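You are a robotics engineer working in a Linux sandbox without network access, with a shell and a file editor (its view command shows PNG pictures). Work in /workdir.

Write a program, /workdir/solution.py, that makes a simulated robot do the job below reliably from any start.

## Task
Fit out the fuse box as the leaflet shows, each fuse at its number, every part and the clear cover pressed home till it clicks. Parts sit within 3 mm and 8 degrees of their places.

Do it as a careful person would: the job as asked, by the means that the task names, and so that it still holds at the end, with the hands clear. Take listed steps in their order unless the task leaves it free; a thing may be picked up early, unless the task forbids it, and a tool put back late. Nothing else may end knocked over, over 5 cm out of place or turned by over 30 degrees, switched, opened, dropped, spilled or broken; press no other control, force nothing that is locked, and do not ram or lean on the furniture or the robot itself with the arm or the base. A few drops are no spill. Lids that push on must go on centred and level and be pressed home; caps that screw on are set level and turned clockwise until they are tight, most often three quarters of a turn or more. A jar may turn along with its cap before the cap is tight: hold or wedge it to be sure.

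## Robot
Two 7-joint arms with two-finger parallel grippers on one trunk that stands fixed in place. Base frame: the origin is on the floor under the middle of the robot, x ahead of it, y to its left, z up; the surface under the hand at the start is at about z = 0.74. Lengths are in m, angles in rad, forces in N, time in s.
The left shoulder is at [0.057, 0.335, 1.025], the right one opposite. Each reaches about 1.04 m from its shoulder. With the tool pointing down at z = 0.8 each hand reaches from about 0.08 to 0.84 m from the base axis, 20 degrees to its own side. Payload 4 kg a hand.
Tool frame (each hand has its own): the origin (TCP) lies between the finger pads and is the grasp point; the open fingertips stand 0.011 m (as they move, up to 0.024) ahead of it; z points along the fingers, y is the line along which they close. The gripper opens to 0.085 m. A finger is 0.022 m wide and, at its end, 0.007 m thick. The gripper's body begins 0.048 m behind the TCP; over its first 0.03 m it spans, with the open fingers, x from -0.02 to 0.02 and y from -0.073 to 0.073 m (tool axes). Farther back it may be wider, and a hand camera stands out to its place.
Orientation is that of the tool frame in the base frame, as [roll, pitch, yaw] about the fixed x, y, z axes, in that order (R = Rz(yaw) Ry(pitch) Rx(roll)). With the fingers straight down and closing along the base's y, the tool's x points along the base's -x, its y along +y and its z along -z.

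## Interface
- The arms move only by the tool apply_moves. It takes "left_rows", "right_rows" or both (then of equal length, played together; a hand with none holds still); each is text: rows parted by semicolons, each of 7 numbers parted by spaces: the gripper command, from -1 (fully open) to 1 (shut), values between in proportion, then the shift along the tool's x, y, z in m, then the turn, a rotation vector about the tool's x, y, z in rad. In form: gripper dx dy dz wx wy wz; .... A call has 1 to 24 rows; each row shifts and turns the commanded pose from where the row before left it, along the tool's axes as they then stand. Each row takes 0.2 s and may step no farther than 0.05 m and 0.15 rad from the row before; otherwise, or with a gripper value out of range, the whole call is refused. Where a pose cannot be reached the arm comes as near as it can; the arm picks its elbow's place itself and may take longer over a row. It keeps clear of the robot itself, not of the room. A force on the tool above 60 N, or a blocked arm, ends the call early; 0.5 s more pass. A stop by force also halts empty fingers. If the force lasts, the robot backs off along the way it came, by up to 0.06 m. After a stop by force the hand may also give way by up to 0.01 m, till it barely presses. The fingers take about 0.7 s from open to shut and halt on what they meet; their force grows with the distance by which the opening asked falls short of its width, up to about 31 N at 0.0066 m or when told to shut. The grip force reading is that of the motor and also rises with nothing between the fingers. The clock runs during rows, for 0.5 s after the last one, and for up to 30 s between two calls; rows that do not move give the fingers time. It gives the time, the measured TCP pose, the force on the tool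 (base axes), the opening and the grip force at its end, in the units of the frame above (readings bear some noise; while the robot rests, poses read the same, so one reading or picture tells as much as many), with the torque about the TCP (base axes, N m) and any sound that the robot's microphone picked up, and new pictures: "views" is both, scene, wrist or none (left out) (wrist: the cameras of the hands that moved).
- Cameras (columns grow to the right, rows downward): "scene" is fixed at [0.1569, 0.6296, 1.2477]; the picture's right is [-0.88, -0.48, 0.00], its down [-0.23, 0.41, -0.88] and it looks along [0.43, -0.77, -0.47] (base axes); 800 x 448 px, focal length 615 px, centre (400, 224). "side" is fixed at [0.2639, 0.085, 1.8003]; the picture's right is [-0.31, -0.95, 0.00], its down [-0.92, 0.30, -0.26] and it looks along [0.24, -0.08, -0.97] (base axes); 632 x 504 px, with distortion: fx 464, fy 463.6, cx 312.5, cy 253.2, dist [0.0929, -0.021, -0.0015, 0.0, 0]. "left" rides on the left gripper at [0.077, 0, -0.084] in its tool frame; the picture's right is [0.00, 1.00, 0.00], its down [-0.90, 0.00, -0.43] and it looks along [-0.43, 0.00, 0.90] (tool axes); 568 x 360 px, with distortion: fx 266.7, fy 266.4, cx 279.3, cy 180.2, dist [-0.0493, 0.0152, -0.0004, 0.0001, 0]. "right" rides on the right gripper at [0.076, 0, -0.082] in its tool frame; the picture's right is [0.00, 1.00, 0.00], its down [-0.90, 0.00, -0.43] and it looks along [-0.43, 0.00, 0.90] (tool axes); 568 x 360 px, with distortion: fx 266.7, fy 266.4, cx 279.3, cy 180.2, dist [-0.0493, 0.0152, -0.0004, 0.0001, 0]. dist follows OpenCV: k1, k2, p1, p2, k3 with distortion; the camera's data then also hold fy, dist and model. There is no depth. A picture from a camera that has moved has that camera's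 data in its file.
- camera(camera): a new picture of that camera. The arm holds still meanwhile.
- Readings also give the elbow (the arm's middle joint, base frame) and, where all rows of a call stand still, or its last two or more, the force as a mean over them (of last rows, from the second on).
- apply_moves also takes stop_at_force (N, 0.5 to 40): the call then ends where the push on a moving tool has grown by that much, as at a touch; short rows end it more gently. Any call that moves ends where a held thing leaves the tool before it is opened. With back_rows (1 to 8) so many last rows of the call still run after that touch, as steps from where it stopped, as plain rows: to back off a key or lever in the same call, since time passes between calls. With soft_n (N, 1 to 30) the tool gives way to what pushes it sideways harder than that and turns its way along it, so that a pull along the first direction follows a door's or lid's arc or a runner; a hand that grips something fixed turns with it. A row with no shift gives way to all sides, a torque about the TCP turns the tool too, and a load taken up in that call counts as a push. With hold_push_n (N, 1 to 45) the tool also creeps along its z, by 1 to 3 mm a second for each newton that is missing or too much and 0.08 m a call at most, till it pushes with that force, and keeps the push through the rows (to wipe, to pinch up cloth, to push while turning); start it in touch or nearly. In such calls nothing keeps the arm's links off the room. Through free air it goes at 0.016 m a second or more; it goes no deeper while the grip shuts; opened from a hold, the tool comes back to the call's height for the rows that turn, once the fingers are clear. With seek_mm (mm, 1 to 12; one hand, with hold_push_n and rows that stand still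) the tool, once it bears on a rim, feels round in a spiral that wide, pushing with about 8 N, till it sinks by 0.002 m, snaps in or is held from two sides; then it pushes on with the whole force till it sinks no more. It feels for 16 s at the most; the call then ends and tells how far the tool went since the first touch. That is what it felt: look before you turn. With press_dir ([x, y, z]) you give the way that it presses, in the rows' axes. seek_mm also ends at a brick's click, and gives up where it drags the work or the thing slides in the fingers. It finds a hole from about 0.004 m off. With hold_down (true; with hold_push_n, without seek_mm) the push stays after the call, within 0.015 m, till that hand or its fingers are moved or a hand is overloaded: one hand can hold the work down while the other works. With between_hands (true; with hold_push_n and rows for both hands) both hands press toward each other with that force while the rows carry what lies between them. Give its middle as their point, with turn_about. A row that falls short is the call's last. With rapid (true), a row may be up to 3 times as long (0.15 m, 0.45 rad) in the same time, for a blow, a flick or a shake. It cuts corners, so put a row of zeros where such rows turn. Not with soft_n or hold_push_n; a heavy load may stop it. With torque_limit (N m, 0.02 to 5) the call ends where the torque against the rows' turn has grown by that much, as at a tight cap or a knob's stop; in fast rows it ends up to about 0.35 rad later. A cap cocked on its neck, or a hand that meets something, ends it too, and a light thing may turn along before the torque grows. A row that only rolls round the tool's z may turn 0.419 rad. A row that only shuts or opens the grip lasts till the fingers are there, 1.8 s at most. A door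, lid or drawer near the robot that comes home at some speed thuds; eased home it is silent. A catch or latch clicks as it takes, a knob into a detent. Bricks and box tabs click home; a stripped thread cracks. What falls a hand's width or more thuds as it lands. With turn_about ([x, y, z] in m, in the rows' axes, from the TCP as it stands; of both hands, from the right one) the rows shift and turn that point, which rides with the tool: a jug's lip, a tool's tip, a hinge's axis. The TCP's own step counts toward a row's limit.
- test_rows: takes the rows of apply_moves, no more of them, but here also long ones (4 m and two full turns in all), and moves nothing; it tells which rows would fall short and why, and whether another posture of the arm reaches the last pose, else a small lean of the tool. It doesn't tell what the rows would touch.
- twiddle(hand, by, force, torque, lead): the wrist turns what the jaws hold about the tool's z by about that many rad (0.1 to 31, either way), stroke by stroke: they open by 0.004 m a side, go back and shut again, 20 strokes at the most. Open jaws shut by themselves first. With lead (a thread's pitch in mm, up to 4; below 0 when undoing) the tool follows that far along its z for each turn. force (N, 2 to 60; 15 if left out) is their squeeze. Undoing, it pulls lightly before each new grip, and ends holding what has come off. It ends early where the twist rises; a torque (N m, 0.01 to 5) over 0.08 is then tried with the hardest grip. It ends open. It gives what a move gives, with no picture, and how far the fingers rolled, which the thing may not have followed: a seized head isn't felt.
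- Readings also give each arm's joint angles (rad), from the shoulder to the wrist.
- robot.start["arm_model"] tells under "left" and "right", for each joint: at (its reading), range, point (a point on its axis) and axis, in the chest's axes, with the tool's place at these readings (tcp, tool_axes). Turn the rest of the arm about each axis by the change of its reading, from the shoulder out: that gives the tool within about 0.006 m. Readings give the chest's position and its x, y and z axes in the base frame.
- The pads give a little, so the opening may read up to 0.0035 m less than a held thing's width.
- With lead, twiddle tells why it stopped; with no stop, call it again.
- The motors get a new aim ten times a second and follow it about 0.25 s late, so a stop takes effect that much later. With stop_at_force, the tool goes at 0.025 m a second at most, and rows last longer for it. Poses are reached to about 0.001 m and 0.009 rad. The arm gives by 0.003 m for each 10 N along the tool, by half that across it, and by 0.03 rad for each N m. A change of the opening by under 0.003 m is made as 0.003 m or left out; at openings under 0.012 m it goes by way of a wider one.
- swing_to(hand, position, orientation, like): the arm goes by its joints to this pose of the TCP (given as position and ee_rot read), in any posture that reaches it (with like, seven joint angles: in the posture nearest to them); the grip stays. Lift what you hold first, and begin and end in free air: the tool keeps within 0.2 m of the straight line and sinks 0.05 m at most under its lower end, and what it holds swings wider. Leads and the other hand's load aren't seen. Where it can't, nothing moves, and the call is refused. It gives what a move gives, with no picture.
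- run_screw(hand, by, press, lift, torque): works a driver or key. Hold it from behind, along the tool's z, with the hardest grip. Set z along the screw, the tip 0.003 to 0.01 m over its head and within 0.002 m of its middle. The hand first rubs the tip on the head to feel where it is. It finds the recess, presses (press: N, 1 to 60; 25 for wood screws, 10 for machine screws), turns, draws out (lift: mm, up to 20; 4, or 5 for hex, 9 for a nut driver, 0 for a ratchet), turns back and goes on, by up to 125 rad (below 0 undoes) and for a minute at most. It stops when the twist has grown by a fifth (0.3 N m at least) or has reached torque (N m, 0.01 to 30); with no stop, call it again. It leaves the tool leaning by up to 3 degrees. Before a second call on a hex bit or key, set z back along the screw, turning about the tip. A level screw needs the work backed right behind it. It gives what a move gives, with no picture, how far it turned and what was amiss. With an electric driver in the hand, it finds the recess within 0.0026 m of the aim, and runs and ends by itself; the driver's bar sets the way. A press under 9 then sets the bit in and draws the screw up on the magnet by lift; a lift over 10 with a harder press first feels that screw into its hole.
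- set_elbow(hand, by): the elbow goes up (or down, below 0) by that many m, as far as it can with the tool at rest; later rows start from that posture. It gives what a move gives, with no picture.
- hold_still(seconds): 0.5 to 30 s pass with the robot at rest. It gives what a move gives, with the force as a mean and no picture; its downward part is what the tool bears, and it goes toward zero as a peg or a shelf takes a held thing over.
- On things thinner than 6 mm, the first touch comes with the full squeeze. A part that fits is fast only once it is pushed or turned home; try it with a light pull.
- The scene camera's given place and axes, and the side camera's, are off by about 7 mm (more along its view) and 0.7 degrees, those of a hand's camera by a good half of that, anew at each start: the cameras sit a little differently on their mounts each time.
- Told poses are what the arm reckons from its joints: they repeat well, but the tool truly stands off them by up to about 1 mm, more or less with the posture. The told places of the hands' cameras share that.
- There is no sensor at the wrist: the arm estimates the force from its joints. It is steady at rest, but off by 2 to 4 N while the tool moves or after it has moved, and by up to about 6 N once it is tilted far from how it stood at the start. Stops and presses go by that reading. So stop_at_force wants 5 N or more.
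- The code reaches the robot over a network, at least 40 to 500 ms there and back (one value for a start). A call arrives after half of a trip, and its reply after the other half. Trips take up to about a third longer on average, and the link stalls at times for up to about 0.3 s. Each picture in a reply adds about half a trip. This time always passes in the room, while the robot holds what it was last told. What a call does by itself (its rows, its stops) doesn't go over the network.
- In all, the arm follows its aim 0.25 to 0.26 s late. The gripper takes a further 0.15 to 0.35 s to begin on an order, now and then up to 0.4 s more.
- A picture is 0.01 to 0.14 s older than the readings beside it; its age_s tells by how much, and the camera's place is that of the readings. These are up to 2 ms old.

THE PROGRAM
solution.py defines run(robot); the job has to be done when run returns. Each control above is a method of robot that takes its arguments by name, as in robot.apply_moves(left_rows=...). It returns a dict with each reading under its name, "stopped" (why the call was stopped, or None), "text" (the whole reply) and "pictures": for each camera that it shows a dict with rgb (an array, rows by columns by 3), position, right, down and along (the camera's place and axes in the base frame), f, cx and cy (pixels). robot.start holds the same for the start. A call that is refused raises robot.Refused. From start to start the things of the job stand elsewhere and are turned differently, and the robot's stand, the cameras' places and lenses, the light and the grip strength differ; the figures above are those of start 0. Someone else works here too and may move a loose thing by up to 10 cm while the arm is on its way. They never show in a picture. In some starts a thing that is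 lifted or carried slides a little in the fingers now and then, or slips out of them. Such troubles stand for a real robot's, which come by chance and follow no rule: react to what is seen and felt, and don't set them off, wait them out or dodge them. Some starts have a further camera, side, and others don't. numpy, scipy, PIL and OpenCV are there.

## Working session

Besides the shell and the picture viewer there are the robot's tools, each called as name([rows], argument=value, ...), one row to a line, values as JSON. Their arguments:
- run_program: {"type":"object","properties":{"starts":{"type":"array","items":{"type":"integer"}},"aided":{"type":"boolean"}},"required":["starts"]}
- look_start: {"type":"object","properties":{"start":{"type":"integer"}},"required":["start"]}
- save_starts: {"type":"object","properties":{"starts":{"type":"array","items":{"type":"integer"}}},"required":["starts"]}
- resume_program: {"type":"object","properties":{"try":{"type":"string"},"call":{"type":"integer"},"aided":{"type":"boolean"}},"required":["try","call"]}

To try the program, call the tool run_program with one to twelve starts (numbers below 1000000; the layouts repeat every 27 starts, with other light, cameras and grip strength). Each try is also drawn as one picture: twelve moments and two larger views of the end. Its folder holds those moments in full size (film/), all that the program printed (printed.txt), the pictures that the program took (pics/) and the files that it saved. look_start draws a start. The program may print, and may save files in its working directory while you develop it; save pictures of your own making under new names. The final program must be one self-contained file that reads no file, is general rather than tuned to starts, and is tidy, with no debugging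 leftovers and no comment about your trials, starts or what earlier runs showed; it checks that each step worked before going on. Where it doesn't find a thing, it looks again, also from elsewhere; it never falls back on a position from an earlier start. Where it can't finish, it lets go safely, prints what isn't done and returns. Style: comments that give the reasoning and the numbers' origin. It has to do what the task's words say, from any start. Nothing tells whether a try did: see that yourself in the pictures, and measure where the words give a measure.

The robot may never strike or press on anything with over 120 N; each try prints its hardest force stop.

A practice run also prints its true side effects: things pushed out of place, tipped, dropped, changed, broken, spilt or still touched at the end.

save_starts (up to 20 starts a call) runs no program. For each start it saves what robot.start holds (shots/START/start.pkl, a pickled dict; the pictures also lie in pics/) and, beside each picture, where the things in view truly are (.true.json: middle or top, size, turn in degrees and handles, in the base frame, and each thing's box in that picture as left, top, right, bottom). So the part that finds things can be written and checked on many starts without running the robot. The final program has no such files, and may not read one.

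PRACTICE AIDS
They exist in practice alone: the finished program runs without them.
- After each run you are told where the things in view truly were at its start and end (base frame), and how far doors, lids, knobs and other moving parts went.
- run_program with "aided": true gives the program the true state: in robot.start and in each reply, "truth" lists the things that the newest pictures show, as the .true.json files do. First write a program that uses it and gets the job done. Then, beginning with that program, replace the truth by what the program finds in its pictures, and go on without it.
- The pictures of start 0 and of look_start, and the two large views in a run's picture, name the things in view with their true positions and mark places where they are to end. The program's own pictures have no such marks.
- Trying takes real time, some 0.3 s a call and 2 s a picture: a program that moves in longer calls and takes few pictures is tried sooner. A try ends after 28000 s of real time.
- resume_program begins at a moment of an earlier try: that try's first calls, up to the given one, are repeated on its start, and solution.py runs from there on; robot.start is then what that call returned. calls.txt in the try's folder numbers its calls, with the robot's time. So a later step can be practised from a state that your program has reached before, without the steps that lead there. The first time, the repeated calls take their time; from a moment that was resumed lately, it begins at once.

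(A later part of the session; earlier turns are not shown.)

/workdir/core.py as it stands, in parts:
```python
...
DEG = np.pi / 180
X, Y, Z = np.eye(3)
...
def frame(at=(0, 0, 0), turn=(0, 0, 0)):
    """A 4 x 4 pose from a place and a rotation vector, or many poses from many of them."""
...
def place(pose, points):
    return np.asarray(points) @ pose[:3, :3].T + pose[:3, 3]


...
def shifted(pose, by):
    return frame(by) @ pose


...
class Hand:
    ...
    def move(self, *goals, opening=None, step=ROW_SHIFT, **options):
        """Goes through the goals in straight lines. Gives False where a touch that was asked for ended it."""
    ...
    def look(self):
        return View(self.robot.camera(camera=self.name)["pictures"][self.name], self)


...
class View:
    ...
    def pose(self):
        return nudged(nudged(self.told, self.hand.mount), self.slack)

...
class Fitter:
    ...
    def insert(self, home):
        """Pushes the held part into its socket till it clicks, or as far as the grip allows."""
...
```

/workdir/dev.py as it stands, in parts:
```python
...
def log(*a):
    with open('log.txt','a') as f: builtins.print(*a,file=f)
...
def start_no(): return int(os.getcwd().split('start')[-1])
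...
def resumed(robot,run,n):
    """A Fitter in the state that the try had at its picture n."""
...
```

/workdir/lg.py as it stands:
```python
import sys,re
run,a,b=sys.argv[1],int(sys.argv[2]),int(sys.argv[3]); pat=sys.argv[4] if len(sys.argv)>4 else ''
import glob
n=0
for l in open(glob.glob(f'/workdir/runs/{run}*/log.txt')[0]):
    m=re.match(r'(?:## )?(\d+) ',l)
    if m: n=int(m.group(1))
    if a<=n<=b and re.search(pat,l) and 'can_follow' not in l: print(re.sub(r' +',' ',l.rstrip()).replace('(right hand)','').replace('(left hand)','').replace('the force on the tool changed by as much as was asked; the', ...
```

run_program(starts=[29,33,34,36,37,38,41,42,47,50,52,53], aided=true)

```text
start 29: the program ran to its end; ended at 275 s after 184 calls; force stops 0; side effects: none; picture: runs/031_start29/film.png
truly, at the start (base frame, m): green thirty amp fuse middle [0.678, 0.3, 0.757], turned -90.0 degrees; blue fifteen amp fuse middle [0.63, 0.266, 0.743], turned 148.0 degrees; red ten amp fuse middle [0.74, 0.142, 0.743], turned 103.0 degrees; orange five amp fuse middle [0.366, 0.303, 0.743], turned 1.0 degrees; yellow twenty amp fuse middle [0.386, 0.17, 0.743], turned -116.0 degrees; red ten amp fuse middle [0.734, 0.197, 0.743], turned 35.0 degrees; purple three amp fuse middle [0.678, 0.26, 0.757], turned -90.0 degrees; blue fifteen amp fuse middle [0.699, 0.376, 0.745], turned 7.0 degrees; black relay middle [0.741, 0.025, 0.747], turned -113.0 degrees; white relay middle [0.808, -0.253, 0.747], turned -35.0 degrees; white relay middle [0.494, -0.401, 0.747], turned 156.0 degrees; black relay middle [0.482, -0.2, 0.747], turned 160.0 degrees; round flasher middle [0.718, -0.534, 0.754], turned -58.0 degrees; brown diode middle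 [0.761, -0.201, 0.745], turned -95.0 degrees; blue igniter middle [0.457, -0.133, 0.752], turned 78.0 degrees; clear fuse cover middle [0.761, 0.302, 0.753], turned -87.0 degrees
truly, at the end (base frame, m): green thirty amp fuse middle [0.383, 0.005, 0.743], turned -54.0 degrees; blue fifteen amp fuse middle [0.63, 0.266, 0.743], turned 148.0 degrees; red ten amp fuse middle [0.74, 0.142, 0.743], turned 103.0 degrees; orange five amp fuse middle [0.366, 0.303, 0.743], turned 1.0 degrees; yellow twenty amp fuse middle [0.386, 0.17, 0.743], turned -116.0 degrees; red ten amp fuse middle [0.734, 0.197, 0.743], turned 35.0 degrees; purple three amp fuse middle [0.471, 0.165, 0.743], turned -92.0 degrees; blue fifteen amp fuse middle [0.428, 0.064, 0.743], turned 89.0 degrees; black relay middle [0.741, 0.025, 0.747], turned -113.0 degrees; white relay middle [0.808, -0.253, 0.747], turned -35.0 degrees; white relay middle [0.494, -0.401, 0.747], turned 156.0 degrees; black relay middle [0.482, -0.2, 0.747], turned 160.0 degrees; round flasher middle [0.718, -0.534, 0.754], turned -58.0 degrees; brown diode middle [0.761, -0.201, 0.745], turned -95.0 degrees; blue igniter middle [0.457, -0.133, 0.752], turned 78.0 degrees; clear fuse cover middle [0.761, 0.302, 0.753], turned -87.0 degrees

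start 33: the program ran to its end; ended at 322 s after 199 calls; force stops 0; side effects: fb fuse5 is still touched; picture: runs/031_start33/film.png
truly, at the start (base frame, m): green thirty amp fuse middle [0.482, 0.267, 0.743], turned 92.0 degrees; blue fifteen amp fuse middle [0.441, 0.127, 0.743], turned 177.0 degrees; red ten amp fuse middle [0.7, 0.107, 0.743], turned -41.0 degrees; orange five amp fuse middle [0.395, 0.278, 0.743], turned 150.0 degrees; yellow twenty amp fuse middle [0.48, 0.118, 0.743], turned -1.0 degrees; red ten amp fuse middle [0.539, 0.298, 0.759], turned -23.0 degrees; purple three amp fuse middle [0.576, 0.235, 0.743], turned -144.0 degrees; blue fifteen amp fuse middle [0.488, 0.336, 0.743], turned -46.0 degrees; black relay middle [0.747, -0.152, 0.747], turned 15.0 degrees; white relay middle [0.503, -0.549, 0.747], turned 153.0 degrees; white relay middle [0.675, -0.2, 0.747], turned -103.0 degrees; black relay middle [0.454, -0.279, 0.747], turned 4.0 degrees; round flasher middle [0.793, -0.311, 0.754], turned -58.0 degrees; brown diode middle [0.722, -0.035, 0.745], turned -147.0 degrees; blue igniter middle [0.381, -0.348, 0.752], turned 42.0 degrees; clear fuse cover middle [0.761, 0.235, 0.753], turned 157.0 degrees
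truly, at the end (base frame, m): green thirty amp fuse middle [0.482, 0.267, 0.743], turned 92.0 degrees; blue fifteen amp fuse middle [0.441, 0.127, 0.743], turned 177.0 degrees; red ten amp fuse middle [0.7, 0.107, 0.743], turned -41.0 degrees; orange five amp fuse middle [0.395, 0.278, 0.743], turned 150.0 degrees; yellow twenty amp fuse middle [0.48, 0.118, 0.743], turned -1.0 degrees; red ten amp fuse middle [0.539, 0.298, 0.762], turned -22.0 degrees; purple three amp fuse middle [0.576, 0.235, 0.743], turned -144.0 degrees; blue fifteen amp fuse middle [0.547, 0.395, 0.743], turned -46.0 degrees; black relay middle [0.747, -0.152, 0.747], turned 15.0 degrees; white relay middle [0.503, -0.549, 0.747], turned 153.0 degrees; white relay middle [0.397, 0.048, 0.747], turned 90.0 degrees; black relay middle [0.454, -0.279, 0.747], turned 4.0 degrees; round flasher middle [0.793, -0.311, 0.754], turned -58.0 degrees; brown diode middle [0.722, -0.035, 0.745], turned -147.0 degrees; blue igniter middle [0.381, -0.348, 0.752], turned 42.0 degrees; clear fuse cover middle [0.761, 0.235, 0.753], turned 157.0 degrees

start 34: the program ran to its end; ended at 294 s after 158 calls; force stops 0; side effects: none; picture: runs/031_start34/film.png
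truly, at the start (base frame, m): green thirty amp fuse middle [0.583, 0.326, 0.743], turned -86.0 degrees; blue fifteen amp fuse middle [0.314, 0.279, 0.743], turned -109.0 degrees; red ten amp fuse middle [0.473, 0.159, 0.743], turned -137.0 degrees; orange five amp fuse middle [0.377, 0.452, 0.743], turned 24.0 degrees; yellow twenty amp fuse middle [0.414, 0.285, 0.743], turned -48.0 degrees; red ten amp fuse middle [0.43, 0.244, 0.743], turned 175.0 degrees; purple three amp fuse middle [0.628, 0.31, 0.757], turned -90.0 degrees; blue fifteen amp fuse middle [0.591, 0.384, 0.743], turned -154.0 degrees; black relay middle [0.703, -0.34, 0.747], turned 180.0 degrees; white relay middle [0.471, -0.358, 0.747], turned -157.0 degrees; white relay middle [0.661, -0.434, 0.747], turned -101.0 degrees; black relay middle [0.417, -0.048, 0.747], turned 171.0 degrees; round flasher middle [0.791, -0.188, 0.754], turned -135.0 degrees; brown diode middle [0.483, -0.009, 0.745], turned 73.0 degrees; blue igniter middle [0.57, -0.337, 0.756], turned -26.0 degrees; clear fuse cover middle [0.702, 0.346, 0.753], turned 73.0 degrees
truly, at the end (base frame, m): green thirty amp fuse middle [0.583, 0.326, 0.743], turned -86.0 degrees; blue fifteen amp fuse middle [0.314, 0.279, 0.743], turned -109.0 degrees; red ten amp fuse middle [0.473, 0.159, 0.743], turned -137.0 degrees; orange five amp fuse middle [0.377, 0.452, 0.743], turned 24.0 degrees; yellow twenty amp fuse middle [0.414, 0.285, 0.743], turned -48.0 degrees; red ten amp fuse middle [0.43, 0.244, 0.743], turned 175.0 degrees; purple three amp fuse middle [0.377, -0.124, 0.743], turned 92.0 degrees; blue fifteen amp fuse middle [0.591, 0.384, 0.743], turned -154.0 degrees; black relay middle [0.703, -0.34, 0.747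], turned 180.0 degrees; white relay middle [0.471, -0.358, 0.747], turned -157.0 degrees; white relay middle [0.661, -0.434, 0.747], turned -101.0 degrees; black relay middle [0.417, -0.048, 0.747], turned 171.0 degrees; round flasher middle [0.791, -0.188, 0.754], turned -135.0 degrees; brown diode middle [0.483, -0.009, 0.745], turned 73.0 degrees; blue igniter middle [0.358, 0.081, 0.752], turned 91.0 degrees; clear fuse cover middle [0.702, 0.346, 0.753], turned 73.0 degrees

start 36: the program ran to its end; ended at 289 s after 167 calls; force stops 0; side effects: none; picture: runs/031_start36/film.png
truly, at the start (base frame, m): green thirty amp fuse middle [0.628, 0.3, 0.757], turned -90.0 degrees; blue fifteen amp fuse middle [0.415, 0.158, 0.743], turned -143.0 degrees; red ten amp fuse middle [0.7, 0.095, 0.743], turned -154.0 degrees; orange five amp fuse middle [0.381, 0.346, 0.743], turned 87.0 degrees; yellow twenty amp fuse middle [0.406, 0.221, 0.743], turned 6.0 degrees; red ten amp fuse middle [0.386, 0.284, 0.743], turned 87.0 degrees; purple three amp fuse middle [0.706, 0.198, 0.743], turned -179.0 degrees; blue fifteen amp fuse middle [0.589, 0.297, 0.743], turned -118.0 degrees; black relay middle [0.67, -0.156, 0.752], turned -5.0 degrees; white relay middle [0.444, -0.173, 0.747], turned 179.0 degrees; white relay middle [0.725, -0.287, 0.747], turned 38.0 degrees; black relay middle [0.423, 0.027, 0.747], turned -41.0 degrees; round flasher middle [0.755, -0.416, 0.754], turned 48.0 degrees; brown diode middle [0.421, -0.126, 0.745], turned 24.0 degrees; blue igniter middle [0.338, -0.28, 0.752], turned 46.0 degrees; clear fuse cover middle [0.757, 0.268, 0.753], turned 166.0 degrees
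truly, at the end (base frame, m): green thirty amp fuse middle [0.333, 0.018, 0.743], turned -83.0 degrees; blue fifteen amp fuse middle [0.415, 0.158, 0.743], turned -143.0 degrees; red ten amp fuse middle [0.7, 0.095, 0.743], turned -154.0 degrees; orange five amp fuse middle [0.381, 0.346, 0.743], turned 87.0 degrees; yellow twenty amp fuse middle [0.406, 0.221, 0.743], turned 6.0 degrees; red ten amp fuse middle [0.386, 0.284, 0.743], turned 87.0 degrees; purple three amp fuse middle [0.706, 0.198, 0.743], turned -179.0 degrees; blue fifteen amp fuse middle [0.589, 0.297, 0.743], turned -118.0 degrees; black relay middle [0.34, 0.157, 0.747], turned 90.0 degrees; white relay middle [0.444, -0.173, 0.747], turned 179.0 degrees; white relay middle [0.725, -0.287, 0.747], turned 38.0 degrees; black relay middle [0.423, 0.027, 0.747], turned -41.0 degrees; round flasher middle [0.755, -0.416, 0.754], turned 48.0 degrees; brown diode middle [0.421, -0.126, 0.745], turned 24.0 degrees; blue igniter middle [0.338, -0.28, 0.752], turned 46.0 degrees; clear fuse cover middle [0.757, 0.268, 0.753], turned 166.0 degrees

start 37: the program ran to its end; ended at 623 s after 329 calls; force stops 0; side effects: none; picture: runs/031_start37/film.png
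truly, at the start (base frame, m): green thirty amp fuse middle [0.678, 0.2, 0.757], turned -90.0 degrees; blue fifteen amp fuse middle [0.51, 0.137, 0.743], turned 152.0 degrees; red ten amp fuse middle [0.674, 0.08, 0.747], turned -120.0 degrees; orange five amp fuse middle [0.437, 0.185, 0.743], turned 63.0 degrees; yellow twenty amp fuse middle [0.636, 0.07, 0.743], turned 107.0 degrees; red ten amp fuse middle [0.578, 0.2, 0.757], turned -90.0 degrees; purple three amp fuse middle [0.678, 0.16, 0.757], turned -90.0 degrees; blue fifteen amp fuse middle [0.736, 0.252, 0.743], turned -47.0 degrees; black relay middle [0.51, -0.506, 0.747], turned -24.0 degrees; white relay middle [0.565, -0.561, 0.747], turned 126.0 degrees; white relay middle [0.756, -0.161, 0.747], turned 20.0 degrees; black relay middle [0.78, -0.25, 0.747], turned -37.0 degrees; round flasher middle [0.722, -0.408, 0.754], turned 110.0 degrees; brown diode middle [0.691, -0.306, 0.745], turned 78.0 degrees; blue igniter middle [0.509, -0.162, 0.752], turned 21.0 degrees; clear fuse cover middle [0.836, 0.162, 0.753], turned -17.0 degrees
truly, at the end (base frame, m): green thirty amp fuse middle [0.437, -0.216, 0.743], turned -177.0 degrees; blue fifteen amp fuse middle [0.51, 0.137, 0.743], turned 152.0 degrees; red ten amp fuse middle [0.384, -0.274, 0.743], turned 109.0 degrees; orange five amp fuse middle [0.437, 0.185, 0.743], turned 63.0 degrees; yellow twenty amp fuse middle [0.636, 0.07, 0.743], turned 107.0 degrees; red ten amp fuse middle [0.508, -0.305, 0.743], turned 173.0 degrees; purple three amp fuse middle [0.466, 0.067, 0.743], turned -87.0 degrees; blue fifteen amp fuse middle [0.736, 0.252, 0.743], turned -47.0 degrees; black relay middle [0.51, -0.506, 0.747], turned -24.0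 degrees; white relay middle [0.387, -0.034, 0.747], turned 90.0 degrees; white relay middle [0.756, -0.161, 0.747], turned 20.0 degrees; black relay middle [0.447, -0.034, 0.747], turned 90.0 degrees; round flasher middle [0.406, 0.057, 0.754], turned -174.0 degrees; brown diode middle [0.388, -0.124, 0.745], turned 90.0 degrees; blue igniter middle [0.509, -0.162, 0.752], turned 21.0 degrees; clear fuse cover middle [0.836, 0.162, 0.753], turned -17.0 degrees

start 38: the program ran to its end; ended at 499 s after 246 calls; force stops 0; side effects: none; picture: runs/031_start38/film.png
truly, at the start (base frame, m): green thirty amp fuse middle [0.452, 0.23, 0.743], turned 134.0 degrees; blue fifteen amp fuse middle [0.528, 0.31, 0.757], turned -90.0 degrees; red ten amp fuse middle [0.719, 0.164, 0.743], turned -32.0 degrees; orange five amp fuse middle [0.493, 0.396, 0.743], turned -177.0 degrees; yellow twenty amp fuse middle [0.538, 0.225, 0.746], turned -90.0 degrees; red ten amp fuse middle [0.485, 0.334, 0.743], turned 92.0 degrees; purple three amp fuse middle [0.628, 0.31, 0.757], turned -90.0 degrees; blue fifteen amp fuse middle [0.657, 0.396, 0.743], turned -112.0 degrees; black relay middle [0.71, -0.457, 0.747], turned 119.0 degrees; white relay middle [0.427, -0.123, 0.747], turned 68.0 degrees; white relay middle [0.691, -0.07, 0.747], turned -66.0 degrees; black relay middle [0.731, -0.132, 0.747], turned -133.0 degrees; round flasher middle [0.612, -0.164, 0.757], turned 93.0 degrees; brown diode middle [0.482, -0.059, 0.745], turned 152.0 degrees; blue igniter middle [0.725, -0.229, 0.752], turned -72.0 degrees; clear fuse cover middle [0.723, 0.343, 0.753], turned -106.0 degrees
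truly, at the end (base frame, m): green thirty amp fuse middle [0.452, 0.23, 0.743], turned 134.0 degrees; blue fifteen amp fuse middle [0.335, 0.197, 0.743], turned -91.0 degrees; red ten amp fuse middle [0.719, 0.164, 0.743], turned -32.0 degrees; orange five amp fuse middle [0.493, 0.396, 0.743], turned -177.0 degrees; yellow twenty amp fuse middle [0.336, 0.026, 0.743], turned 110.0 degrees; red ten amp fuse middle [0.485, 0.334, 0.743], turned 92.0 degrees; purple three amp fuse middle [0.337, 0.258, 0.743], turned 87.0 degrees; blue fifteen amp fuse middle [0.395, -0.035, 0.743], turned 81.0 degrees; black relay middle [0.71, -0.457, 0.747], turned 119.0 degrees; white relay middle [0.427, -0.123, 0.747], turned 68.0 degrees; white relay middle [0.691, -0.07, 0.747], turned -66.0 degrees; black relay middle [0.731, -0.132, 0.747], turned -133.0 degrees; round flasher middle [0.399, 0.058, 0.754], turned -6.0 degrees; brown diode middle [0.482, -0.059, 0.745], turned 152.0 degrees; blue igniter middle [0.725, -0.229, 0.752], turned -72.0 degrees; clear fuse cover middle [0.723, 0.343, 0.753], turned -106.0 degrees
/workdir/dev.py:73: RuntimeWarning: invalid value encountered in arccos
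  return f"axis {a} off {np.arccos(min(1,abs(l[a,1])))/DEG:.0f} lean {np.arccos(-T[2,2])/DEG:.0f} tilt {np.arcsin(T[2,1])/DEG:.0f} open {o*1e3:.0f} tiplow {finger_shape(o).moved(T).corners()[:,2].min()*1e3:.1f} aside {place(inverse(T),part.middle)[0]*1e3:.0f}"

start 41: the program ran to its end; ended at 475 s after 261 calls; force stops 0; side effects: none; picture: runs/031_start41/film.png
truly, at the start (base frame, m): green thirty amp fuse middle [0.678, 0.3, 0.757], turned -90.0 degrees; blue fifteen amp fuse middle [0.423, 0.127, 0.743], turned 33.0 degrees; red ten amp fuse middle [0.667, 0.181, 0.747], turned -95.0 degrees; orange five amp fuse middle [0.719, 0.331, 0.743], turned -20.0 degrees; yellow twenty amp fuse middle [0.474, 0.14, 0.743], turned -172.0 degrees; red ten amp fuse middle [0.578, 0.3, 0.757], turned -90.0 degrees; purple three amp fuse middle [0.528, 0.257, 0.743], turned 34.0 degrees; blue fifteen amp fuse middle [0.63, 0.301, 0.743], turned -136.0 degrees; black relay middle [0.428, -0.029, 0.747], turned -161.0 degrees; white relay middle [0.744, -0.229, 0.747], turned 130.0 degrees; white relay middle [0.509, -0.514, 0.747], turned -157.0 degrees; black relay middle [0.581, -0.218, 0.752], turned 87.0 degrees; round flasher middle [0.519, 0.018, 0.754], turned -124.0 degrees; brown diode middle [0.757, -0.009, 0.745], turned -86.0 degrees; blue igniter middle [0.496, -0.364, 0.752], turned 177.0 degrees; clear fuse cover middle [0.778, 0.233, 0.753], turned -60.0 degrees
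truly, at the end (base frame, m): green thirty amp fuse middle [0.428, 0.234, 0.743], turned 96.0 degrees; blue fifteen amp fuse middle [0.423, 0.127, 0.743], turned 33.0 degrees; red ten amp fuse middle [0.387, 0.065, 0.743], turned 92.0 degrees; orange five amp fuse middle [0.719, 0.331, 0.743], turned -20.0 degrees; yellow twenty amp fuse middle [0.474, 0.14, 0.743], turned -172.0 degrees; red ten amp fuse middle [0.386, -0.105, 0.743], turned -92.0 degrees; purple three amp fuse middle [0.526, 0.159, 0.743], turned 34.0 degrees; blue fifteen amp fuse middle [0.63, 0.301, 0.743], turned -136.0 degrees; black relay middle [0.428, -0.029, 0.747], turned -161.0 degrees; white relay middle [0.744, -0.229, 0.747], turned 130.0 degrees; white relay middle [0.509, -0.514, 0.747], turned -157.0 degrees; black relay middle [0.47, -0.112, 0.747], turned 89.0 degrees; round flasher middle [0.519, 0.018, 0.754], turned -124.0 degrees; brown diode middle [0.757, -0.009, 0.745], turned -86.0 degrees; blue igniter middle [0.496, -0.364, 0.752], turned 177.0 degrees; clear fuse cover middle [0.778, 0.233, 0.753], turned -60.0 degrees

start 42: the program ran to its end; ended at 282 s after 158 calls; force stops 0; side effects: none; picture: runs/031_start42/film.png
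truly, at the start (base frame, m): green thirty amp fuse middle [0.667, 0.322, 0.749], turned -176.0 degrees; blue fifteen amp fuse middle [0.487, 0.182, 0.743], turned 143.0 degrees; red ten amp fuse middle [0.628, 0.119, 0.743], turned -47.0 degrees; orange five amp fuse middle [0.64, 0.376, 0.743], turned -108.0 degrees; yellow twenty amp fuse middle [0.546, 0.14, 0.743], turned -153.0 degrees; red ten amp fuse middle [0.36, 0.195, 0.743], turned 147.0 degrees; purple three amp fuse middle [0.639, 0.211, 0.743], turned 58.0 degrees; blue fifteen amp fuse middle [0.754, 0.293, 0.743], turned -30.0 degrees; black relay middle [0.45, -0.217, 0.747], turned -44.0 degrees; white relay middle [0.746, -0.182, 0.747], turned -97.0 degrees; white relay middle [0.4, -0.359, 0.747], turned 121.0 degrees; black relay middle [0.492, -0.062, 0.747], turned 5.0 degrees; round flasher middle [0.506, 0.041, 0.754], turned -127.0 degrees; brown diode middle [0.593, -0.257, 0.749], turned 70.0 degrees; blue igniter middle [0.477, -0.391, 0.752], turned -84.0 degrees; clear fuse cover middle [0.737, 0.162, 0.753], turned 64.0 degrees
truly, at the end (base frame, m): green thirty amp fuse middle [0.407, 0.047, 0.743], turned 89.0 degrees; blue fifteen amp fuse middle [0.487, 0.182, 0.743], turned 143.0 degrees; red ten amp fuse middle [0.628, 0.119, 0.743], turned -47.0 degrees; orange five amp fuse middle [0.64, 0.376, 0.743], turned -108.0 degrees; yellow twenty amp fuse middle [0.546, 0.14, 0.743], turned -153.0 degrees; red ten amp fuse middle [0.36, 0.195, 0.743], turned 147.0 degrees; purple three amp fuse middle [0.639, 0.211, 0.743], turned 58.0 degrees; blue fifteen amp fuse middle [0.754, 0.293, 0.743], turned -30.0 degrees; black relay middle [0.45, -0.217, 0.747], turned -44.0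 degrees; white relay middle [0.746, -0.182, 0.747], turned -97.0 degrees; white relay middle [0.4, -0.359, 0.747], turned 121.0 degrees; black relay middle [0.492, -0.062, 0.747], turned 5.0 degrees; round flasher middle [0.506, 0.041, 0.754], turned -127.0 degrees; brown diode middle [0.385, -0.041, 0.745], turned -84.0 degrees; blue igniter middle [0.477, -0.391, 0.752], turned -84.0 degrees; clear fuse cover middle [0.737, 0.162, 0.753], turned 64.0 degrees

start 47: the program ran to its end; ended at 310 s after 194 calls; force stops 0; side effects: none; picture: runs/031_start47/film.png
truly, at the start (base frame, m): green thirty amp fuse middle [0.678, 0.3, 0.757], turned -90.0 degrees; blue fifteen amp fuse middle [0.467, 0.28, 0.743], turned 64.0 degrees; red ten amp fuse middle [0.749, 0.166, 0.743], turned 23.0 degrees; orange five amp fuse middle [0.524, 0.298, 0.743], turned -75.0 degrees; yellow twenty amp fuse middle [0.441, 0.175, 0.743], turned -55.0 degrees; red ten amp fuse middle [0.415, 0.305, 0.743], turned 10.0 degrees; purple three amp fuse middle [0.631, 0.344, 0.743], turned 171.0 degrees; blue fifteen amp fuse middle [0.592, 0.451, 0.743], turned 113.0 degrees; black relay middle [0.753, -0.109, 0.747], turned 109.0 degrees; white relay middle [0.742, -0.385, 0.747], turned 114.0 degrees; white relay middle [0.602, -0.209, 0.747], turned -48.0 degrees; black relay middle [0.455, -0.454, 0.747], turned 162.0 degrees; round flasher middle [0.705, -0.22, 0.757], turned -32.0 degrees; brown diode middle [0.432, -0.099, 0.745], turned -113.0 degrees; blue igniter middle [0.474, -0.248, 0.752], turned -83.0 degrees; clear fuse cover middle [0.767, 0.291, 0.753], turned 94.0 degrees
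truly, at the end (base frame, m): green thirty amp fuse middle [0.427, -0.014, 0.743], turned 91.0 degrees; blue fifteen amp fuse middle [0.467, 0.28, 0.743], turned 64.0 degrees; red ten amp fuse middle [0.749, 0.166, 0.743], turned 23.0 degrees; orange five amp fuse middle [0.524, 0.298, 0.743], turned -75.0 degrees; yellow twenty amp fuse middle [0.441, 0.175, 0.743], turned -55.0 degrees; red ten amp fuse middle [0.415, 0.305, 0.743], turned 10.0 degrees; purple three amp fuse middle [0.631, 0.344, 0.743], turned 171.0 degrees; blue fifteen amp fuse middle [0.592, 0.451, 0.743], turned 113.0 degrees; black relay middle [0.753, -0.109, 0.747], turned 109.0 degrees; white relay middle [0.742, -0.385, 0.747], turned 114.0 degrees; white relay middle [0.467, 0.066, 0.747], turned 89.0 degrees; black relay middle [0.455, -0.454, 0.747], turned 162.0 degrees; round flasher middle [0.385, 0.066, 0.754], turned -180.0 degrees; brown diode middle [0.432, -0.099, 0.745], turned -113.0 degrees; blue igniter middle [0.474, -0.248, 0.752], turned -83.0 degrees; clear fuse cover middle [0.767, 0.291, 0.753], turned 94.0 degrees

start 50: the program ran to its end; ended at 256 s after 173 calls; force stops 0; side effects: none; picture: runs/031_start50/film.png
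truly, at the start (base frame, m): green thirty amp fuse middle [0.705, 0.207, 0.743], turned 85.0 degrees; blue fifteen amp fuse middle [0.404, 0.095, 0.743], turned -130.0 degrees; red ten amp fuse middle [0.719, 0.056, 0.743], turned -54.0 degrees; orange five amp fuse middle [0.616, 0.406, 0.743], turned -144.0 degrees; yellow twenty amp fuse middle [0.543, 0.187, 0.759], turned -26.0 degrees; red ten amp fuse middle [0.485, 0.241, 0.743], turned 14.0 degrees; purple three amp fuse middle [0.744, 0.175, 0.743], turned 97.0 degrees; blue fifteen amp fuse middle [0.606, 0.355, 0.743], turned -108.0 degrees; black relay middle [0.446, -0.123, 0.747], turned -66.0 degrees; white relay middle [0.763, -0.393, 0.747], turned 94.0 degrees; white relay middle [0.732, -0.192, 0.747], turned 83.0 degrees; black relay middle [0.372, -0.24, 0.747], turned -87.0 degrees; round flasher middle [0.58, -0.508, 0.754], turned -157.0 degrees; brown diode middle [0.668, -0.218, 0.752], turned 64.0 degrees; blue igniter middle [0.712, -0.299, 0.752], turned 75.0 degrees; clear fuse cover middle [0.693, 0.12, 0.753], turned -172.0 degrees
truly, at the end (base frame, m): green thirty amp fuse middle [0.705, 0.207, 0.743], turned 85.0 degrees; blue fifteen amp fuse middle [0.404, 0.095, 0.743], turned -130.0 degrees; red ten amp fuse middle [0.719, 0.056, 0.743], turned -54.0 degrees; orange five amp fuse middle [0.616, 0.406, 0.743], turned -144.0 degrees; yellow twenty amp fuse middle [0.543, 0.187, 0.759], turned -25.0 degrees; red ten amp fuse middle [0.485, 0.241, 0.743], turned 14.0 degrees; purple three amp fuse middle [0.744, 0.175, 0.743], turned 97.0 degrees; blue fifteen amp fuse middle [0.606, 0.355, 0.743], turned -108.0 degrees; black relay middle [0.446, -0.123, 0.747], turned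 -66.0 degrees; white relay middle [0.763, -0.393, 0.747], turned 94.0 degrees; white relay middle [0.732, -0.192, 0.747], turned 83.0 degrees; black relay middle [0.372, -0.24, 0.747], turned -87.0 degrees; round flasher middle [0.58, -0.508, 0.754], turned -157.0 degrees; brown diode middle [0.377, 0.017, 0.745], turned 89.0 degrees; blue igniter middle [0.712, -0.299, 0.752], turned 75.0 degrees; clear fuse cover middle [0.693, 0.12, 0.753], turned -172.0 degrees

start 52: the program ran to its end; ended at 333 s after 187 calls; force stops 0; side effects: none; picture: runs/031_start52/film.png
truly, at the start (base frame, m): green thirty amp fuse middle [0.628, 0.25, 0.757], turned -90.0 degrees; blue fifteen amp fuse middle [0.477, 0.193, 0.743], turned 169.0 degrees; red ten amp fuse middle [0.686, 0.209, 0.743], turned 83.0 degrees; orange five amp fuse middle [0.443, 0.245, 0.743], turned 160.0 degrees; yellow twenty amp fuse middle [0.733, 0.089, 0.743], turned 161.0 degrees; red ten amp fuse middle [0.463, 0.127, 0.743], turned 112.0 degrees; purple three amp fuse middle [0.628, 0.21, 0.757], turned -90.0 degrees; blue fifteen amp fuse middle [0.723, 0.367, 0.743], turned -30.0 degrees; black relay middle [0.573, -0.462, 0.747], turned 148.0 degrees; white relay middle [0.423, -0.141, 0.747], turned -50.0 degrees; white relay middle [0.686, -0.309, 0.747], turned 85.0 degrees; black relay middle [0.44, -0.192, 0.747], turned -14.0 degrees; round flasher middle [0.708, -0.463, 0.754], turned -57.0 degrees; brown diode middle [0.479, -0.247, 0.745], turned 158.0 degrees; blue igniter middle [0.6, -0.262, 0.755], turned 115.0 degrees; clear fuse cover middle [0.849, 0.183, 0.753], turned 114.0 degrees
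truly, at the end (base frame, m): green thirty amp fuse middle [0.336, 0.177, 0.743], turned 91.0 degrees; blue fifteen amp fuse middle [0.477, 0.193, 0.743], turned 169.0 degrees; red ten amp fuse middle [0.686, 0.209, 0.743], turned 83.0 degrees; orange five amp fuse middle [0.443, 0.245, 0.743], turned 160.0 degrees; yellow twenty amp fuse middle [0.733, 0.089, 0.743], turned 161.0 degrees; red ten amp fuse middle [0.463, 0.127, 0.743], turned 112.0 degrees; purple three amp fuse middle [0.332, -0.037, 0.743], turned 108.0 degrees; blue fifteen amp fuse middle [0.723, 0.367, 0.743], turned -30.0 degrees; black relay middle [0.573, -0.462, 0.747], turned 148.0 degrees; white relay middle [0.423, -0.141, 0.747], turned -50.0 degrees; white relay middle [0.686, -0.309, 0.747], turned 85.0 degrees; black relay middle [0.44, -0.192, 0.747], turned -14.0 degrees; round flasher middle [0.708, -0.463, 0.754], turned -57.0 degrees; brown diode middle [0.479, -0.247, 0.745], turned 158.0 degrees; blue igniter middle [0.398, 0.049, 0.752], turned 89.0 degrees; clear fuse cover middle [0.849, 0.183, 0.753], turned 114.0 degrees

start 53: the program ran to its end; ended at 371 s after 238 calls; force stops 0; side effects: none; picture: runs/031_start53/film.png
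truly, at the start (base frame, m): green thirty amp fuse middle [0.628, 0.4, 0.757], turned -90.0 degrees; blue fifteen amp fuse middle [0.583, 0.288, 0.743], turned 82.0 degrees; red ten amp fuse middle [0.685, 0.331, 0.743], turned 4.0 degrees; orange five amp fuse middle [0.333, 0.336, 0.743], turned 178.0 degrees; yellow twenty amp fuse middle [0.396, 0.245, 0.743], turned 5.0 degrees; red ten amp fuse middle [0.461, 0.425, 0.743], turned 104.0 degrees; purple three amp fuse middle [0.669, 0.399, 0.743], turned 171.0 degrees; blue fifteen amp fuse middle [0.605, 0.474, 0.745], turned -180.0 degrees; black relay middle [0.593, -0.332, 0.747], turned 85.0 degrees; white relay middle [0.442, 0.181, 0.747], turned 122.0 degrees; white relay middle [0.637, -0.118, 0.752], turned 87.0 degrees; black relay middle [0.446, -0.218, 0.747], turned -129.0 degrees; round flasher middle [0.655, -0.39, 0.754], turned -83.0 degrees; brown diode middle [0.683, 0.076, 0.745], turned 37.0 degrees; blue igniter middle [0.546, -0.092, 0.752], turned 106.0 degrees; clear fuse cover middle [0.809, 0.336, 0.753], turned -19.0 degrees
truly, at the end (base frame, m): green thirty amp fuse middle [0.339, 0.148, 0.743], turned -93.0 degrees; blue fifteen amp fuse middle [0.583, 0.288, 0.743], turned 82.0 degrees; red ten amp fuse middle [0.685, 0.331, 0.743], turned 4.0 degrees; orange five amp fuse middle [0.333, 0.336, 0.743], turned 178.0 degrees; yellow twenty amp fuse middle [0.396, 0.245, 0.743], turned 5.0 degrees; red ten amp fuse middle [0.461, 0.425, 0.743], turned 104.0 degrees; purple three amp fuse middle [0.669, 0.399, 0.743], turned 171.0 degrees; blue fifteen amp fuse middle [0.337, -0.104, 0.743], turned 111.0 degrees; black relay middle [0.417, -0.043, 0.747], turned 90.0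 degrees; white relay middle [0.442, 0.181, 0.747], turned 122.0 degrees; white relay middle [0.338, 0.197, 0.747], turned 90.0 degrees; black relay middle [0.446, -0.218, 0.747], turned -129.0 degrees; round flasher middle [0.655, -0.39, 0.754], turned -83.0 degrees; brown diode middle [0.683, 0.076, 0.745], turned 37.0 degrees; blue igniter middle [0.397, 0.047, 0.752], turned 90.0 degrees; clear fuse cover middle [0.809, 0.336, 0.753], turned -19.0 degrees
/workdir/dev.py:73: RuntimeWarning: invalid value encountered in arccos
  return f"axis {a} off {np.arccos(min(1,abs(l[a,1])))/DEG:.0f} lean {np.arccos(-T[2,2])/DEG:.0f} tilt {np.arcsin(T[2,1])/DEG:.0f} open {o*1e3:.0f} tiplow {finger_shape(o).moved(T).corners()[:,2].min()*1e3:.1f} aside {place(inverse(T),part.middle)[0]*1e3:.0f}"
```

```bash
cd /workdir; cat > sm.py <<'E'
import sys,glob,re,itertools
for d in sorted(glob.glob(f'/workdir/runs/{sys.argv[1]}*'),key=lambda d:int(d.split('start')[-1])):
    try: L=[l.rstrip() for l in open(d+'/log.txt') if l.startswith('##')]
    except FileNotFoundError: continue
    out=[]; ok=0
    for l in L:
        m=re.match(r'## (\d+) t=(\d+) cpu=(\d+) real=(\d+) (.*)',l); n,t,c,r,msg=m.groups()
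        if msg=='end': out.append((f'ok={ok} t={t} cpu={c} real={r}',n)); continue
        if 'is home' in msg or msg.startswith('fetched'): ok+=1; continue
        for a,b in {'it does not lie as was thought':'LIE','the fingers did not close on it as planned':'CLOSE','it slipped out of the fingers':'SLIP','it does not go in':'NOTIN','no hand can get at it':'NOHAND',' A fuse':'','All parts are fitted and have clicked home.':'ALL','the fingers met something on the way down':'MET',' arm stopped: stopped in':''}.items(): msg=msg.replace(a,b)
        out.append((msg[:90],n))
    s=int(d.split('start')[-1])
    print(f'{s}(L{s%27})','|',' | '.join(f"{k}@{g[0][1]}"+(f"x{len(g)}" if len(g)>1 else '') for k,g in ((k,list(g)) for k,g in itertools.groupby(out,key=lambda e:e[0]))))
E
sed -i 's/np.arccos(-T\[2,2\])/np.arccos(min(1,-T[2,2]))/' dev.py; python sm.py 031; python lg.py 031_start33 95 200 'grips|chosen|fetch/(touch|grip|rise)|##|inspected' | cut -c1-160 | head -50
```

```text
29(L2) | ALL@181 | ok=3 t=275 cpu=54 real=448@184
33(L6) | red 10: SLIP@157 | red 10: the left row 2 (left hand): the arm was blocked; the commanded pose is now the mea@181x9 | Not fitted: red 10@189 | parking: the left row 2 (left hand): the arm was blocked; the commanded pose is now the me@190x10 | ok=1 t=322 cpu=46 real=482@199
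34(L7) | ALL@155 | ok=2 t=294 cpu=49 real=448@158
36(L9) | ALL@163 | ok=2 t=289 cpu=56 real=455@167
37(L10) | ALL@325 | ok=8 t=623 cpu=91 real=757@329
38(L11) | ALL@242 | ok=5 t=499 cpu=78 real=645@246
41(L14) | black relay: the right row 2 (right hand): the arm was blocked (hand on something outside)@122 | green 30: CLOSE@184 | red 10: CLOSE@228 | Not fitted: black relay@257 | ok=3 t=475 cpu=73 real=637@261
42(L15) | ALL@154 | ok=2 t=282 cpu=45 real=436@158
47(L20) | ALL@191 | ok=3 t=310 cpu=62 real=486@194
50(L23) | yellow 20: SLIP@157 | Not fitted: yellow 20@169 | ok=1 t=256 cpu=50 real=358@173
52(L25) | ALL@182 | ok=3 t=333 cpu=49 real=471@187
53(L26) | ALL@234 | ok=5 t=371 cpu=91 real=578@238
 inspected white relay -> white relay [ 675.7 -197.1 747.2] flat head 166 cant 0 q 0.81 cr 0
 grips right 16 6.6 axis 2 off 12 lean 12 tilt 12 open 41 tiplow 741.2 aside 0 0.8s
 grips left 0 [] 0.2s
 chosen axis 2 off 12 lean 12 tilt 12 open 41 tiplow 741.2 aside 0 at [ 676.1 -196.2 769.1]
123 193s persist/fetch/touch_down r 16 6 [ 676. -194. 766.6] w41.2 F [-2. 1. 5.]
124 194s persist/fetch/grip r 1 [ 677. -193.4 767.1] w34.4 F [-3. 4. 4.]
125 196s persist/fetch/rise r 2 [ 676.2 -194.9 807.8] w34.4 F [-0. -2. 0.]
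## 132 t=208 cpu=39 real=354 fetched white relay [ 675.7 -197.1 747.2] flat head 166 cant 0 q 0.81 cr 0
 inspected red 10 A fuse -> red 10 A fuse [539. 298.1 761.2] free head 62 cant 87 q 0.73 cr 1
 grips left 16 5.7 axis 0 off 0 lean 21 tilt 8 open 32 tiplow 756.6 aside 8 0.2s
 grips right 16 7.7 axis 0 off 18 lean 21 tilt 8 open 32 tiplow 756.7 aside 8 0.1s
 chosen axis 0 off 0 lean 21 tilt 8 open 32 tiplow 756.6 aside 8 at [538.5 295.1 787.9]
155 252s persist/fetch/touch_down l 12 6 [538.4 295.6 783.2] w31.5 F [-1. 0. -1.]
156 254s persist/fetch/grip l 1 [538.2 295.3 783.3] w20.4 F [-2. -0. 2.]
157 255s persist/fetch/rise l 2 [538.3 295.4 827.9] w0.0 F [ 0. 0. -1.] in row 2 : the held thing left the tool; the commanded pose is now the
## 157 t=255 cpu=42 real=398 red 10 A fuse: it slipped out of the fingers
 inspected red 10 A fuse -> red 10 A fuse [539. 297.1 761.3] free head 67 cant 87 q 0.83 cr 1
 grips left 16 4.2 axis 0 off 0 lean 40 tilt 0 open 32 tiplow 756.5 aside 8 0.1s
 grips right 16 8.3 axis 0 off 18 lean 40 tilt -0 open 33 tiplow 756.6 aside 8 0.1s
 chosen axis 0 off 0 lean 40 tilt 0 open 32 tiplow 756.5 aside 8 at [546.3 294.8 784.3]
179 291s persist/fetch/touch_down l 12 6 [545.6 295.7 778.9] w31.9 F [0. 2. 1.]
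180 292s persist/fetch/grip l 1 [545.6 294.6 780. ] w19.5 F [-2. -0. 3.]
181 293s persist/fetch/rise l 2 [545.6 295. 780.4] w19.5 F [1. 1. 0.] in row 2 : the arm was blocked; the commanded pose is now the measured
## 181 t=293 cpu=46 real=445 red 10 A fuse: the left arm stopped: stopped in row 2 : the arm was blocked; the commanded pose is now the measured one
## 182 t=295 cpu=46 real=448 red 10 A fuse: the left arm stopped: stopped in row 2 : the arm was blocked; the commanded pose is now the measured one
## 183 t=296 cpu=46 real=450 red 10 A fuse: the left arm stopped: stopped in row 2 : the arm was blocked; the commanded pose is now the measured one
## 184 t=298 cpu=46 real=452 red 10 A fuse: the left arm stopped: stopped in row 2 : the arm was blocked; the commanded pose is now the measured one
## 185 t=300 cpu=46 real=454 red 10 A fuse: the left arm stopped: stopped in row 2 : the arm was blocked; the commanded pose is now the measured one
## 186 t=301 cpu=46 real=456 red 10 A fuse: the left arm stopped: stopped in row 2 : the arm was blocked; the commanded pose is now the measured one
## 187 t=303 cpu=46 real=458 red 10 A fuse: the left arm stopped: stopped in row 2 : the arm was blocked; the commanded pose is now the measured one
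## 188 t=304 cpu=46 real=461 red 10 A fuse: the left arm stopped: stopped in row 2 : the arm was blocked; the commanded pose is now the measured one
## 189 t=306 cpu=46 real=463 red 10 A fuse: the left arm stopped: stopped in row 2 : the arm was blocked; the commanded pose is now the measured one
## 189 t=306 cpu=46 real=463 Not fitted: red 10 A fuse
## 190 t=308 cpu=46 real=465 parking: the left arm stopped: stopped in row 2 : the arm was blocked; the commanded pose is now the measured one
## 191 t=309 cpu=46 real=467 parking: the left arm stopped: stopped in row 2 : the arm was blocked; the commanded pose is now the measured one
## 192 t=311 cpu=46 real=469 parking: the left arm stopped: stopped in row 2 : the arm was blocked; the commanded pose is now the measured one
## 193 t=312 cpu=46 real=471 parking: the left arm stopped: stopped in row 2 : the arm was blocked; the commanded pose is now the measured one
## 194 t=314 cpu=46 real=473 parking: the left arm stopped: stopped in row 2 : the arm was blocked; the commanded pose is now the measured one
## 195 t=315 cpu=46 real=475 parking: the left arm stopped: stopped in row 2 : the arm was blocked; the commanded pose is now the measured one
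## 196 t=317 cpu=46 real=476 parking: the left arm stopped: stopped in row 2 : the arm was blocked; the commanded pose is now the measured one
## 197 t=318 cpu=46 real=478 parking: the left arm stopped: stopped in row 2 : the arm was blocked; the commanded pose is now the measured one
## 198 t=320 cpu=46 real=480 parking: the left arm stopped: stopped in row 2 : the arm was blocked; the commanded pose is now the measured one
## 199 t=322 cpu=46 real=482 parking: the left arm stopped: stopped in row 2 : the arm was blocked; the commanded pose is now the measured one
## 199 t=322 cpu=46 real=482 end
```

```bash
cd /workdir && python lg.py 031_start41 100 235 'grips|chosen|fetch/(touch|grip|rise)|##|inspected|blocked|track' | cut -c1-160 | head -50; python lg.py 031_start50 150 170 'grips|chosen|fetch/(touch|grip|rise)|##|inspected|blocked|track|new|gone' | cut -c1-160
cat > solution.py <<'E'
import sys; sys.path.insert(0,'/workdir')
import dev
from dev import *
def run(robot):
    s=start_no(); run,n={33:('031_start33',156),50:('031_start50',156)}[s]
    F=resumed(robot,run,n); h=F.left; h.asked=0; z0=h.pose[2,3]; out=[]
    def pull(f,tw):
        p=h.pose; c=place(p,Z*.02)
        goals=[frame(c,Z*a*DEG)@shifted(p,-c) for a in (tw,0,-tw,0)*3]
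        h.move(*goals,hold_push_n=f,press_dir=(Z@p[:3,:3]).tolist())
        out.append(f"{f} {tw} dz {(h.pose[2,3]-z0)*1e3:.1f} w {h.opening*1e3:.1f} F {np.round(h.reply['left_wrist_force'])} T {np.round(h.reply['left_torque'],2)} {h.reply['stopped']}")
    for f,tw in ((10,0),(18,0),(18,0),(18,8),(18,8),(26,0),(26,8),(26,8),(34,8),(34,8)):
        pull(f,tw)
        if h.pose[2,3]-z0>.012: break
    h.look()
    builtins.print('\n'.join(out))
E
```

```text
 inspected black relay -> black relay [ 585. -218.2 751.9] free head 87 cant 36 q 0.79 cr 1
 grips right 16 2.8 axis 2 off 0 lean 1 tilt 1 open 45 tiplow 745.6 aside -0 0.1s
 track True black relay [ 584.9 -217.9 751.9] free head 88 cant 36 q 0.79 cr 1 moved [-0.1 0.3 0. ] 0.7
 chosen axis 2 off 0 lean 1 tilt 1 open 45 tiplow 745.6 aside 0 at [ 580.9 -217.8 767.9]
120 217s persist/fetch/touch_down r 16 6 [ 580.6 -217.5 763. ] w45.1 F [0. 1. 1.]
121 218s persist/fetch/grip r 1 [ 578.2 -217.3 763.5] w33.9 F [-6. 1. 4.]
122 220s persist/fetch/rise r 2 [ 578.5 -218.1 764.6] w33.9 F [4. 1. 0.] in row 2 : the arm was blocked (hand on something outside); the comman
## 122 t=220 cpu=50 real=377 black relay: the right arm stopped: stopped in row 2 : the arm was blocked (hand on something outside); the commanded pose is now t
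 inspected red 10 A fuse -> red 10 A fuse [666.2 178.5 745.3] free head -21 cant 22 q 0.88 cr 1
 grips left 16 4.5 axis 0 off 0 lean 40 tilt -5 open 32 tiplow 740.1 aside -8 0.3s
 grips right 10 4.5 axis 0 off 0 lean 40 tilt -5 open 32 tiplow 740.1 aside -8 0.1s
 track True red 10 A fuse [666.4 178.2 745.3] free head -22 cant 22 q 0.88 cr 1 moved [ 0.2 -0.3 0. ] 0.3
 chosen axis 0 off 0 lean 40 tilt -5 open 32 tiplow 740.1 aside -8 at [665.2 169.7 769.1]
156 284s persist/fetch/touch_down l 12 6 [665.7 169.4 767.2] w31.6 F [-0. -0. 1.]
157 286s persist/fetch/grip l 1 [666.4 168.2 767. ] w19.6 F [ 2. -0. 2.]
158 287s persist/fetch/rise l 2 [665.5 169.8 809.3] w19.6 F [ 2. -3. -0.]
## 165 t=296 cpu=56 real=465 fetched red 10 A fuse [666.2 178.5 745.3] free head -21 cant 22 q 0.88 cr 1
 inspected green 30 A fuse -> green 30 A fuse [678.1 300. 760.1] free head 0 cant 85 q 0.88 cr 1
 grips left 16 4.9 axis 0 off 0 lean 20 tilt -0 open 32 tiplow 756.9 aside 8 0.2s
 grips right 16 7.4 axis 0 off 18 lean 40 tilt 0 open 30 tiplow 756.6 aside 8 0.1s
 track True green 30 A fuse [678. 298.6 760.1] free head 0 cant 85 q 0.88 cr 1 moved [-0. -1.4 0. ] 0.3
 chosen axis 0 off 0 lean 20 tilt -0 open 32 tiplow 756.9 aside 8 at [677.7 298.3 784.6]
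182 326s persist/fetch/touch_down l 12 6 [676.9 297.7 779.7] w31.6 F [1. 3. 1.]
183 328s persist/fetch/grip l 1 [678.1 298. 779.8] w29.1 F [ 4. -0. 2.]
184 329s persist/fetch/grip l 1 [677.1 298.1 780. ] w35.3 F [0. 2. 1.]
## 184 t=329 cpu=60 real=499 green 30 A fuse: the fingers did not close on it as planned
 inspected green 30 A fuse -> green 30 A fuse [678.2 300.1 760.6] up head -0 cant 90 q 0.89 cr 1
 grips left 16 4.8 axis 0 off 0 lean 40 tilt 0 open 32 tiplow 757.5 aside 8 0.1s
 grips right 16 6.8 axis 0 off 18 lean 40 tilt 0 open 32 tiplow 757.5 aside 8 0.1s
 track True green 30 A fuse [678.3 300.5 760.6] up head -2 cant 90 q 0.89 cr 1 moved [0.1 0.4 0. ] 1.5
 chosen axis 0 off 0 lean 40 tilt 0 open 32 tiplow 757.5 aside 8 at [677.7 292.3 784.4]
200 356s persist/fetch/touch_down l 12 6 [677.2 291.4 778.9] w31.9 F [ 3. -1. -1.]
201 357s persist/fetch/grip l 1 [678. 291.1 780.3] w19.6 F [ 3. -3. 1.]
202 359s persist/fetch/rise l 2 [677.7 291.8 823.9] w19.6 F [ 0. -2. -1.]
## 209 t=371 cpu=65 real=546 fetched green 30 A fuse [678.2 300.1 760.6] up head -0 cant 90 q 0.89 cr 1
 inspected red 10 A fuse -> red 10 A fuse [577.7 299.8 759.8] free head -0 cant 89 q 0.83 cr 1
 grips left 16 5.3 axis 0 off 0 lean 20 tilt 1 open 32 tiplow 756.6 aside 8 0.3s
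 grips right 16 5.5 axis 0 off 0 lean 40 tilt 1 open 29 tiplow 756.3 aside 8 0.1s
 track True red 10 A fuse [577.9 299.8 759.8] free head -1 cant 89 q 0.83 cr 1 moved [ 0.1 -0. 0. ] 0.5
 chosen axis 0 off 0 lean 20 tilt 1 open 32 tiplow 756.6 aside 8 at [577.7 299.8 784.6]
226 400s persist/fetch/touch_down l 12 6 [577.9 300.2 779. ] w31.6 F [ 1. -1. -1.]
227 402s persist/fetch/grip l 1 [578.3 299.5 779.6] w30.0 F [ 2. -4. 2.]
228 403s persist/fetch/grip l 1 [578.3 299.6 779.5] w36.1 F [ 1. -2. 1.]
## 228 t=403 cpu=69 real=577 red 10 A fuse: the fingers did not close on it as planned
 track True yellow 20 A fuse [542.1 187.6 762. ] free head 66 cant 87 q 0.92 cr 1 moved [-0.6 -0.2 0. ] 1.0
 new yellow 20 A fuse [560. 180.6 742.4] flat head 88 cant 0 q 0.95 cr 1
 chosen axis 0 off 0 lean 20 tilt 0 open 32 tiplow 756.1 aside 8 at [544.1 186.6 784.4]
155 214s persist/fetch/touch_down l 12 6 [544.3 186.8 779.9] w31.5 F [ 4. -2. 1.]
156 216s persist/fetch/grip l 1 [544.3 186.7 780.7] w19.5 F [ 1. -1. 3.]
157 217s persist/fetch/rise l 2 [544.3 186.8 825.4] w0.0 F [ 1. -0. -1.] in row 2 : the held thing left the tool; the commanded pose is now the
## 157 t=217 cpu=47 real=311 yellow 20 A fuse: it slipped out of the fingers
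 new yellow 20 A fuse [541.1 186.3 749.4] edge head 172 cant 90 q 0.69 cr 1
 inspected yellow 20 A fuse -> None
## 169 t=233 cpu=50 real=342 Not fitted: yellow 20 A fuse
```

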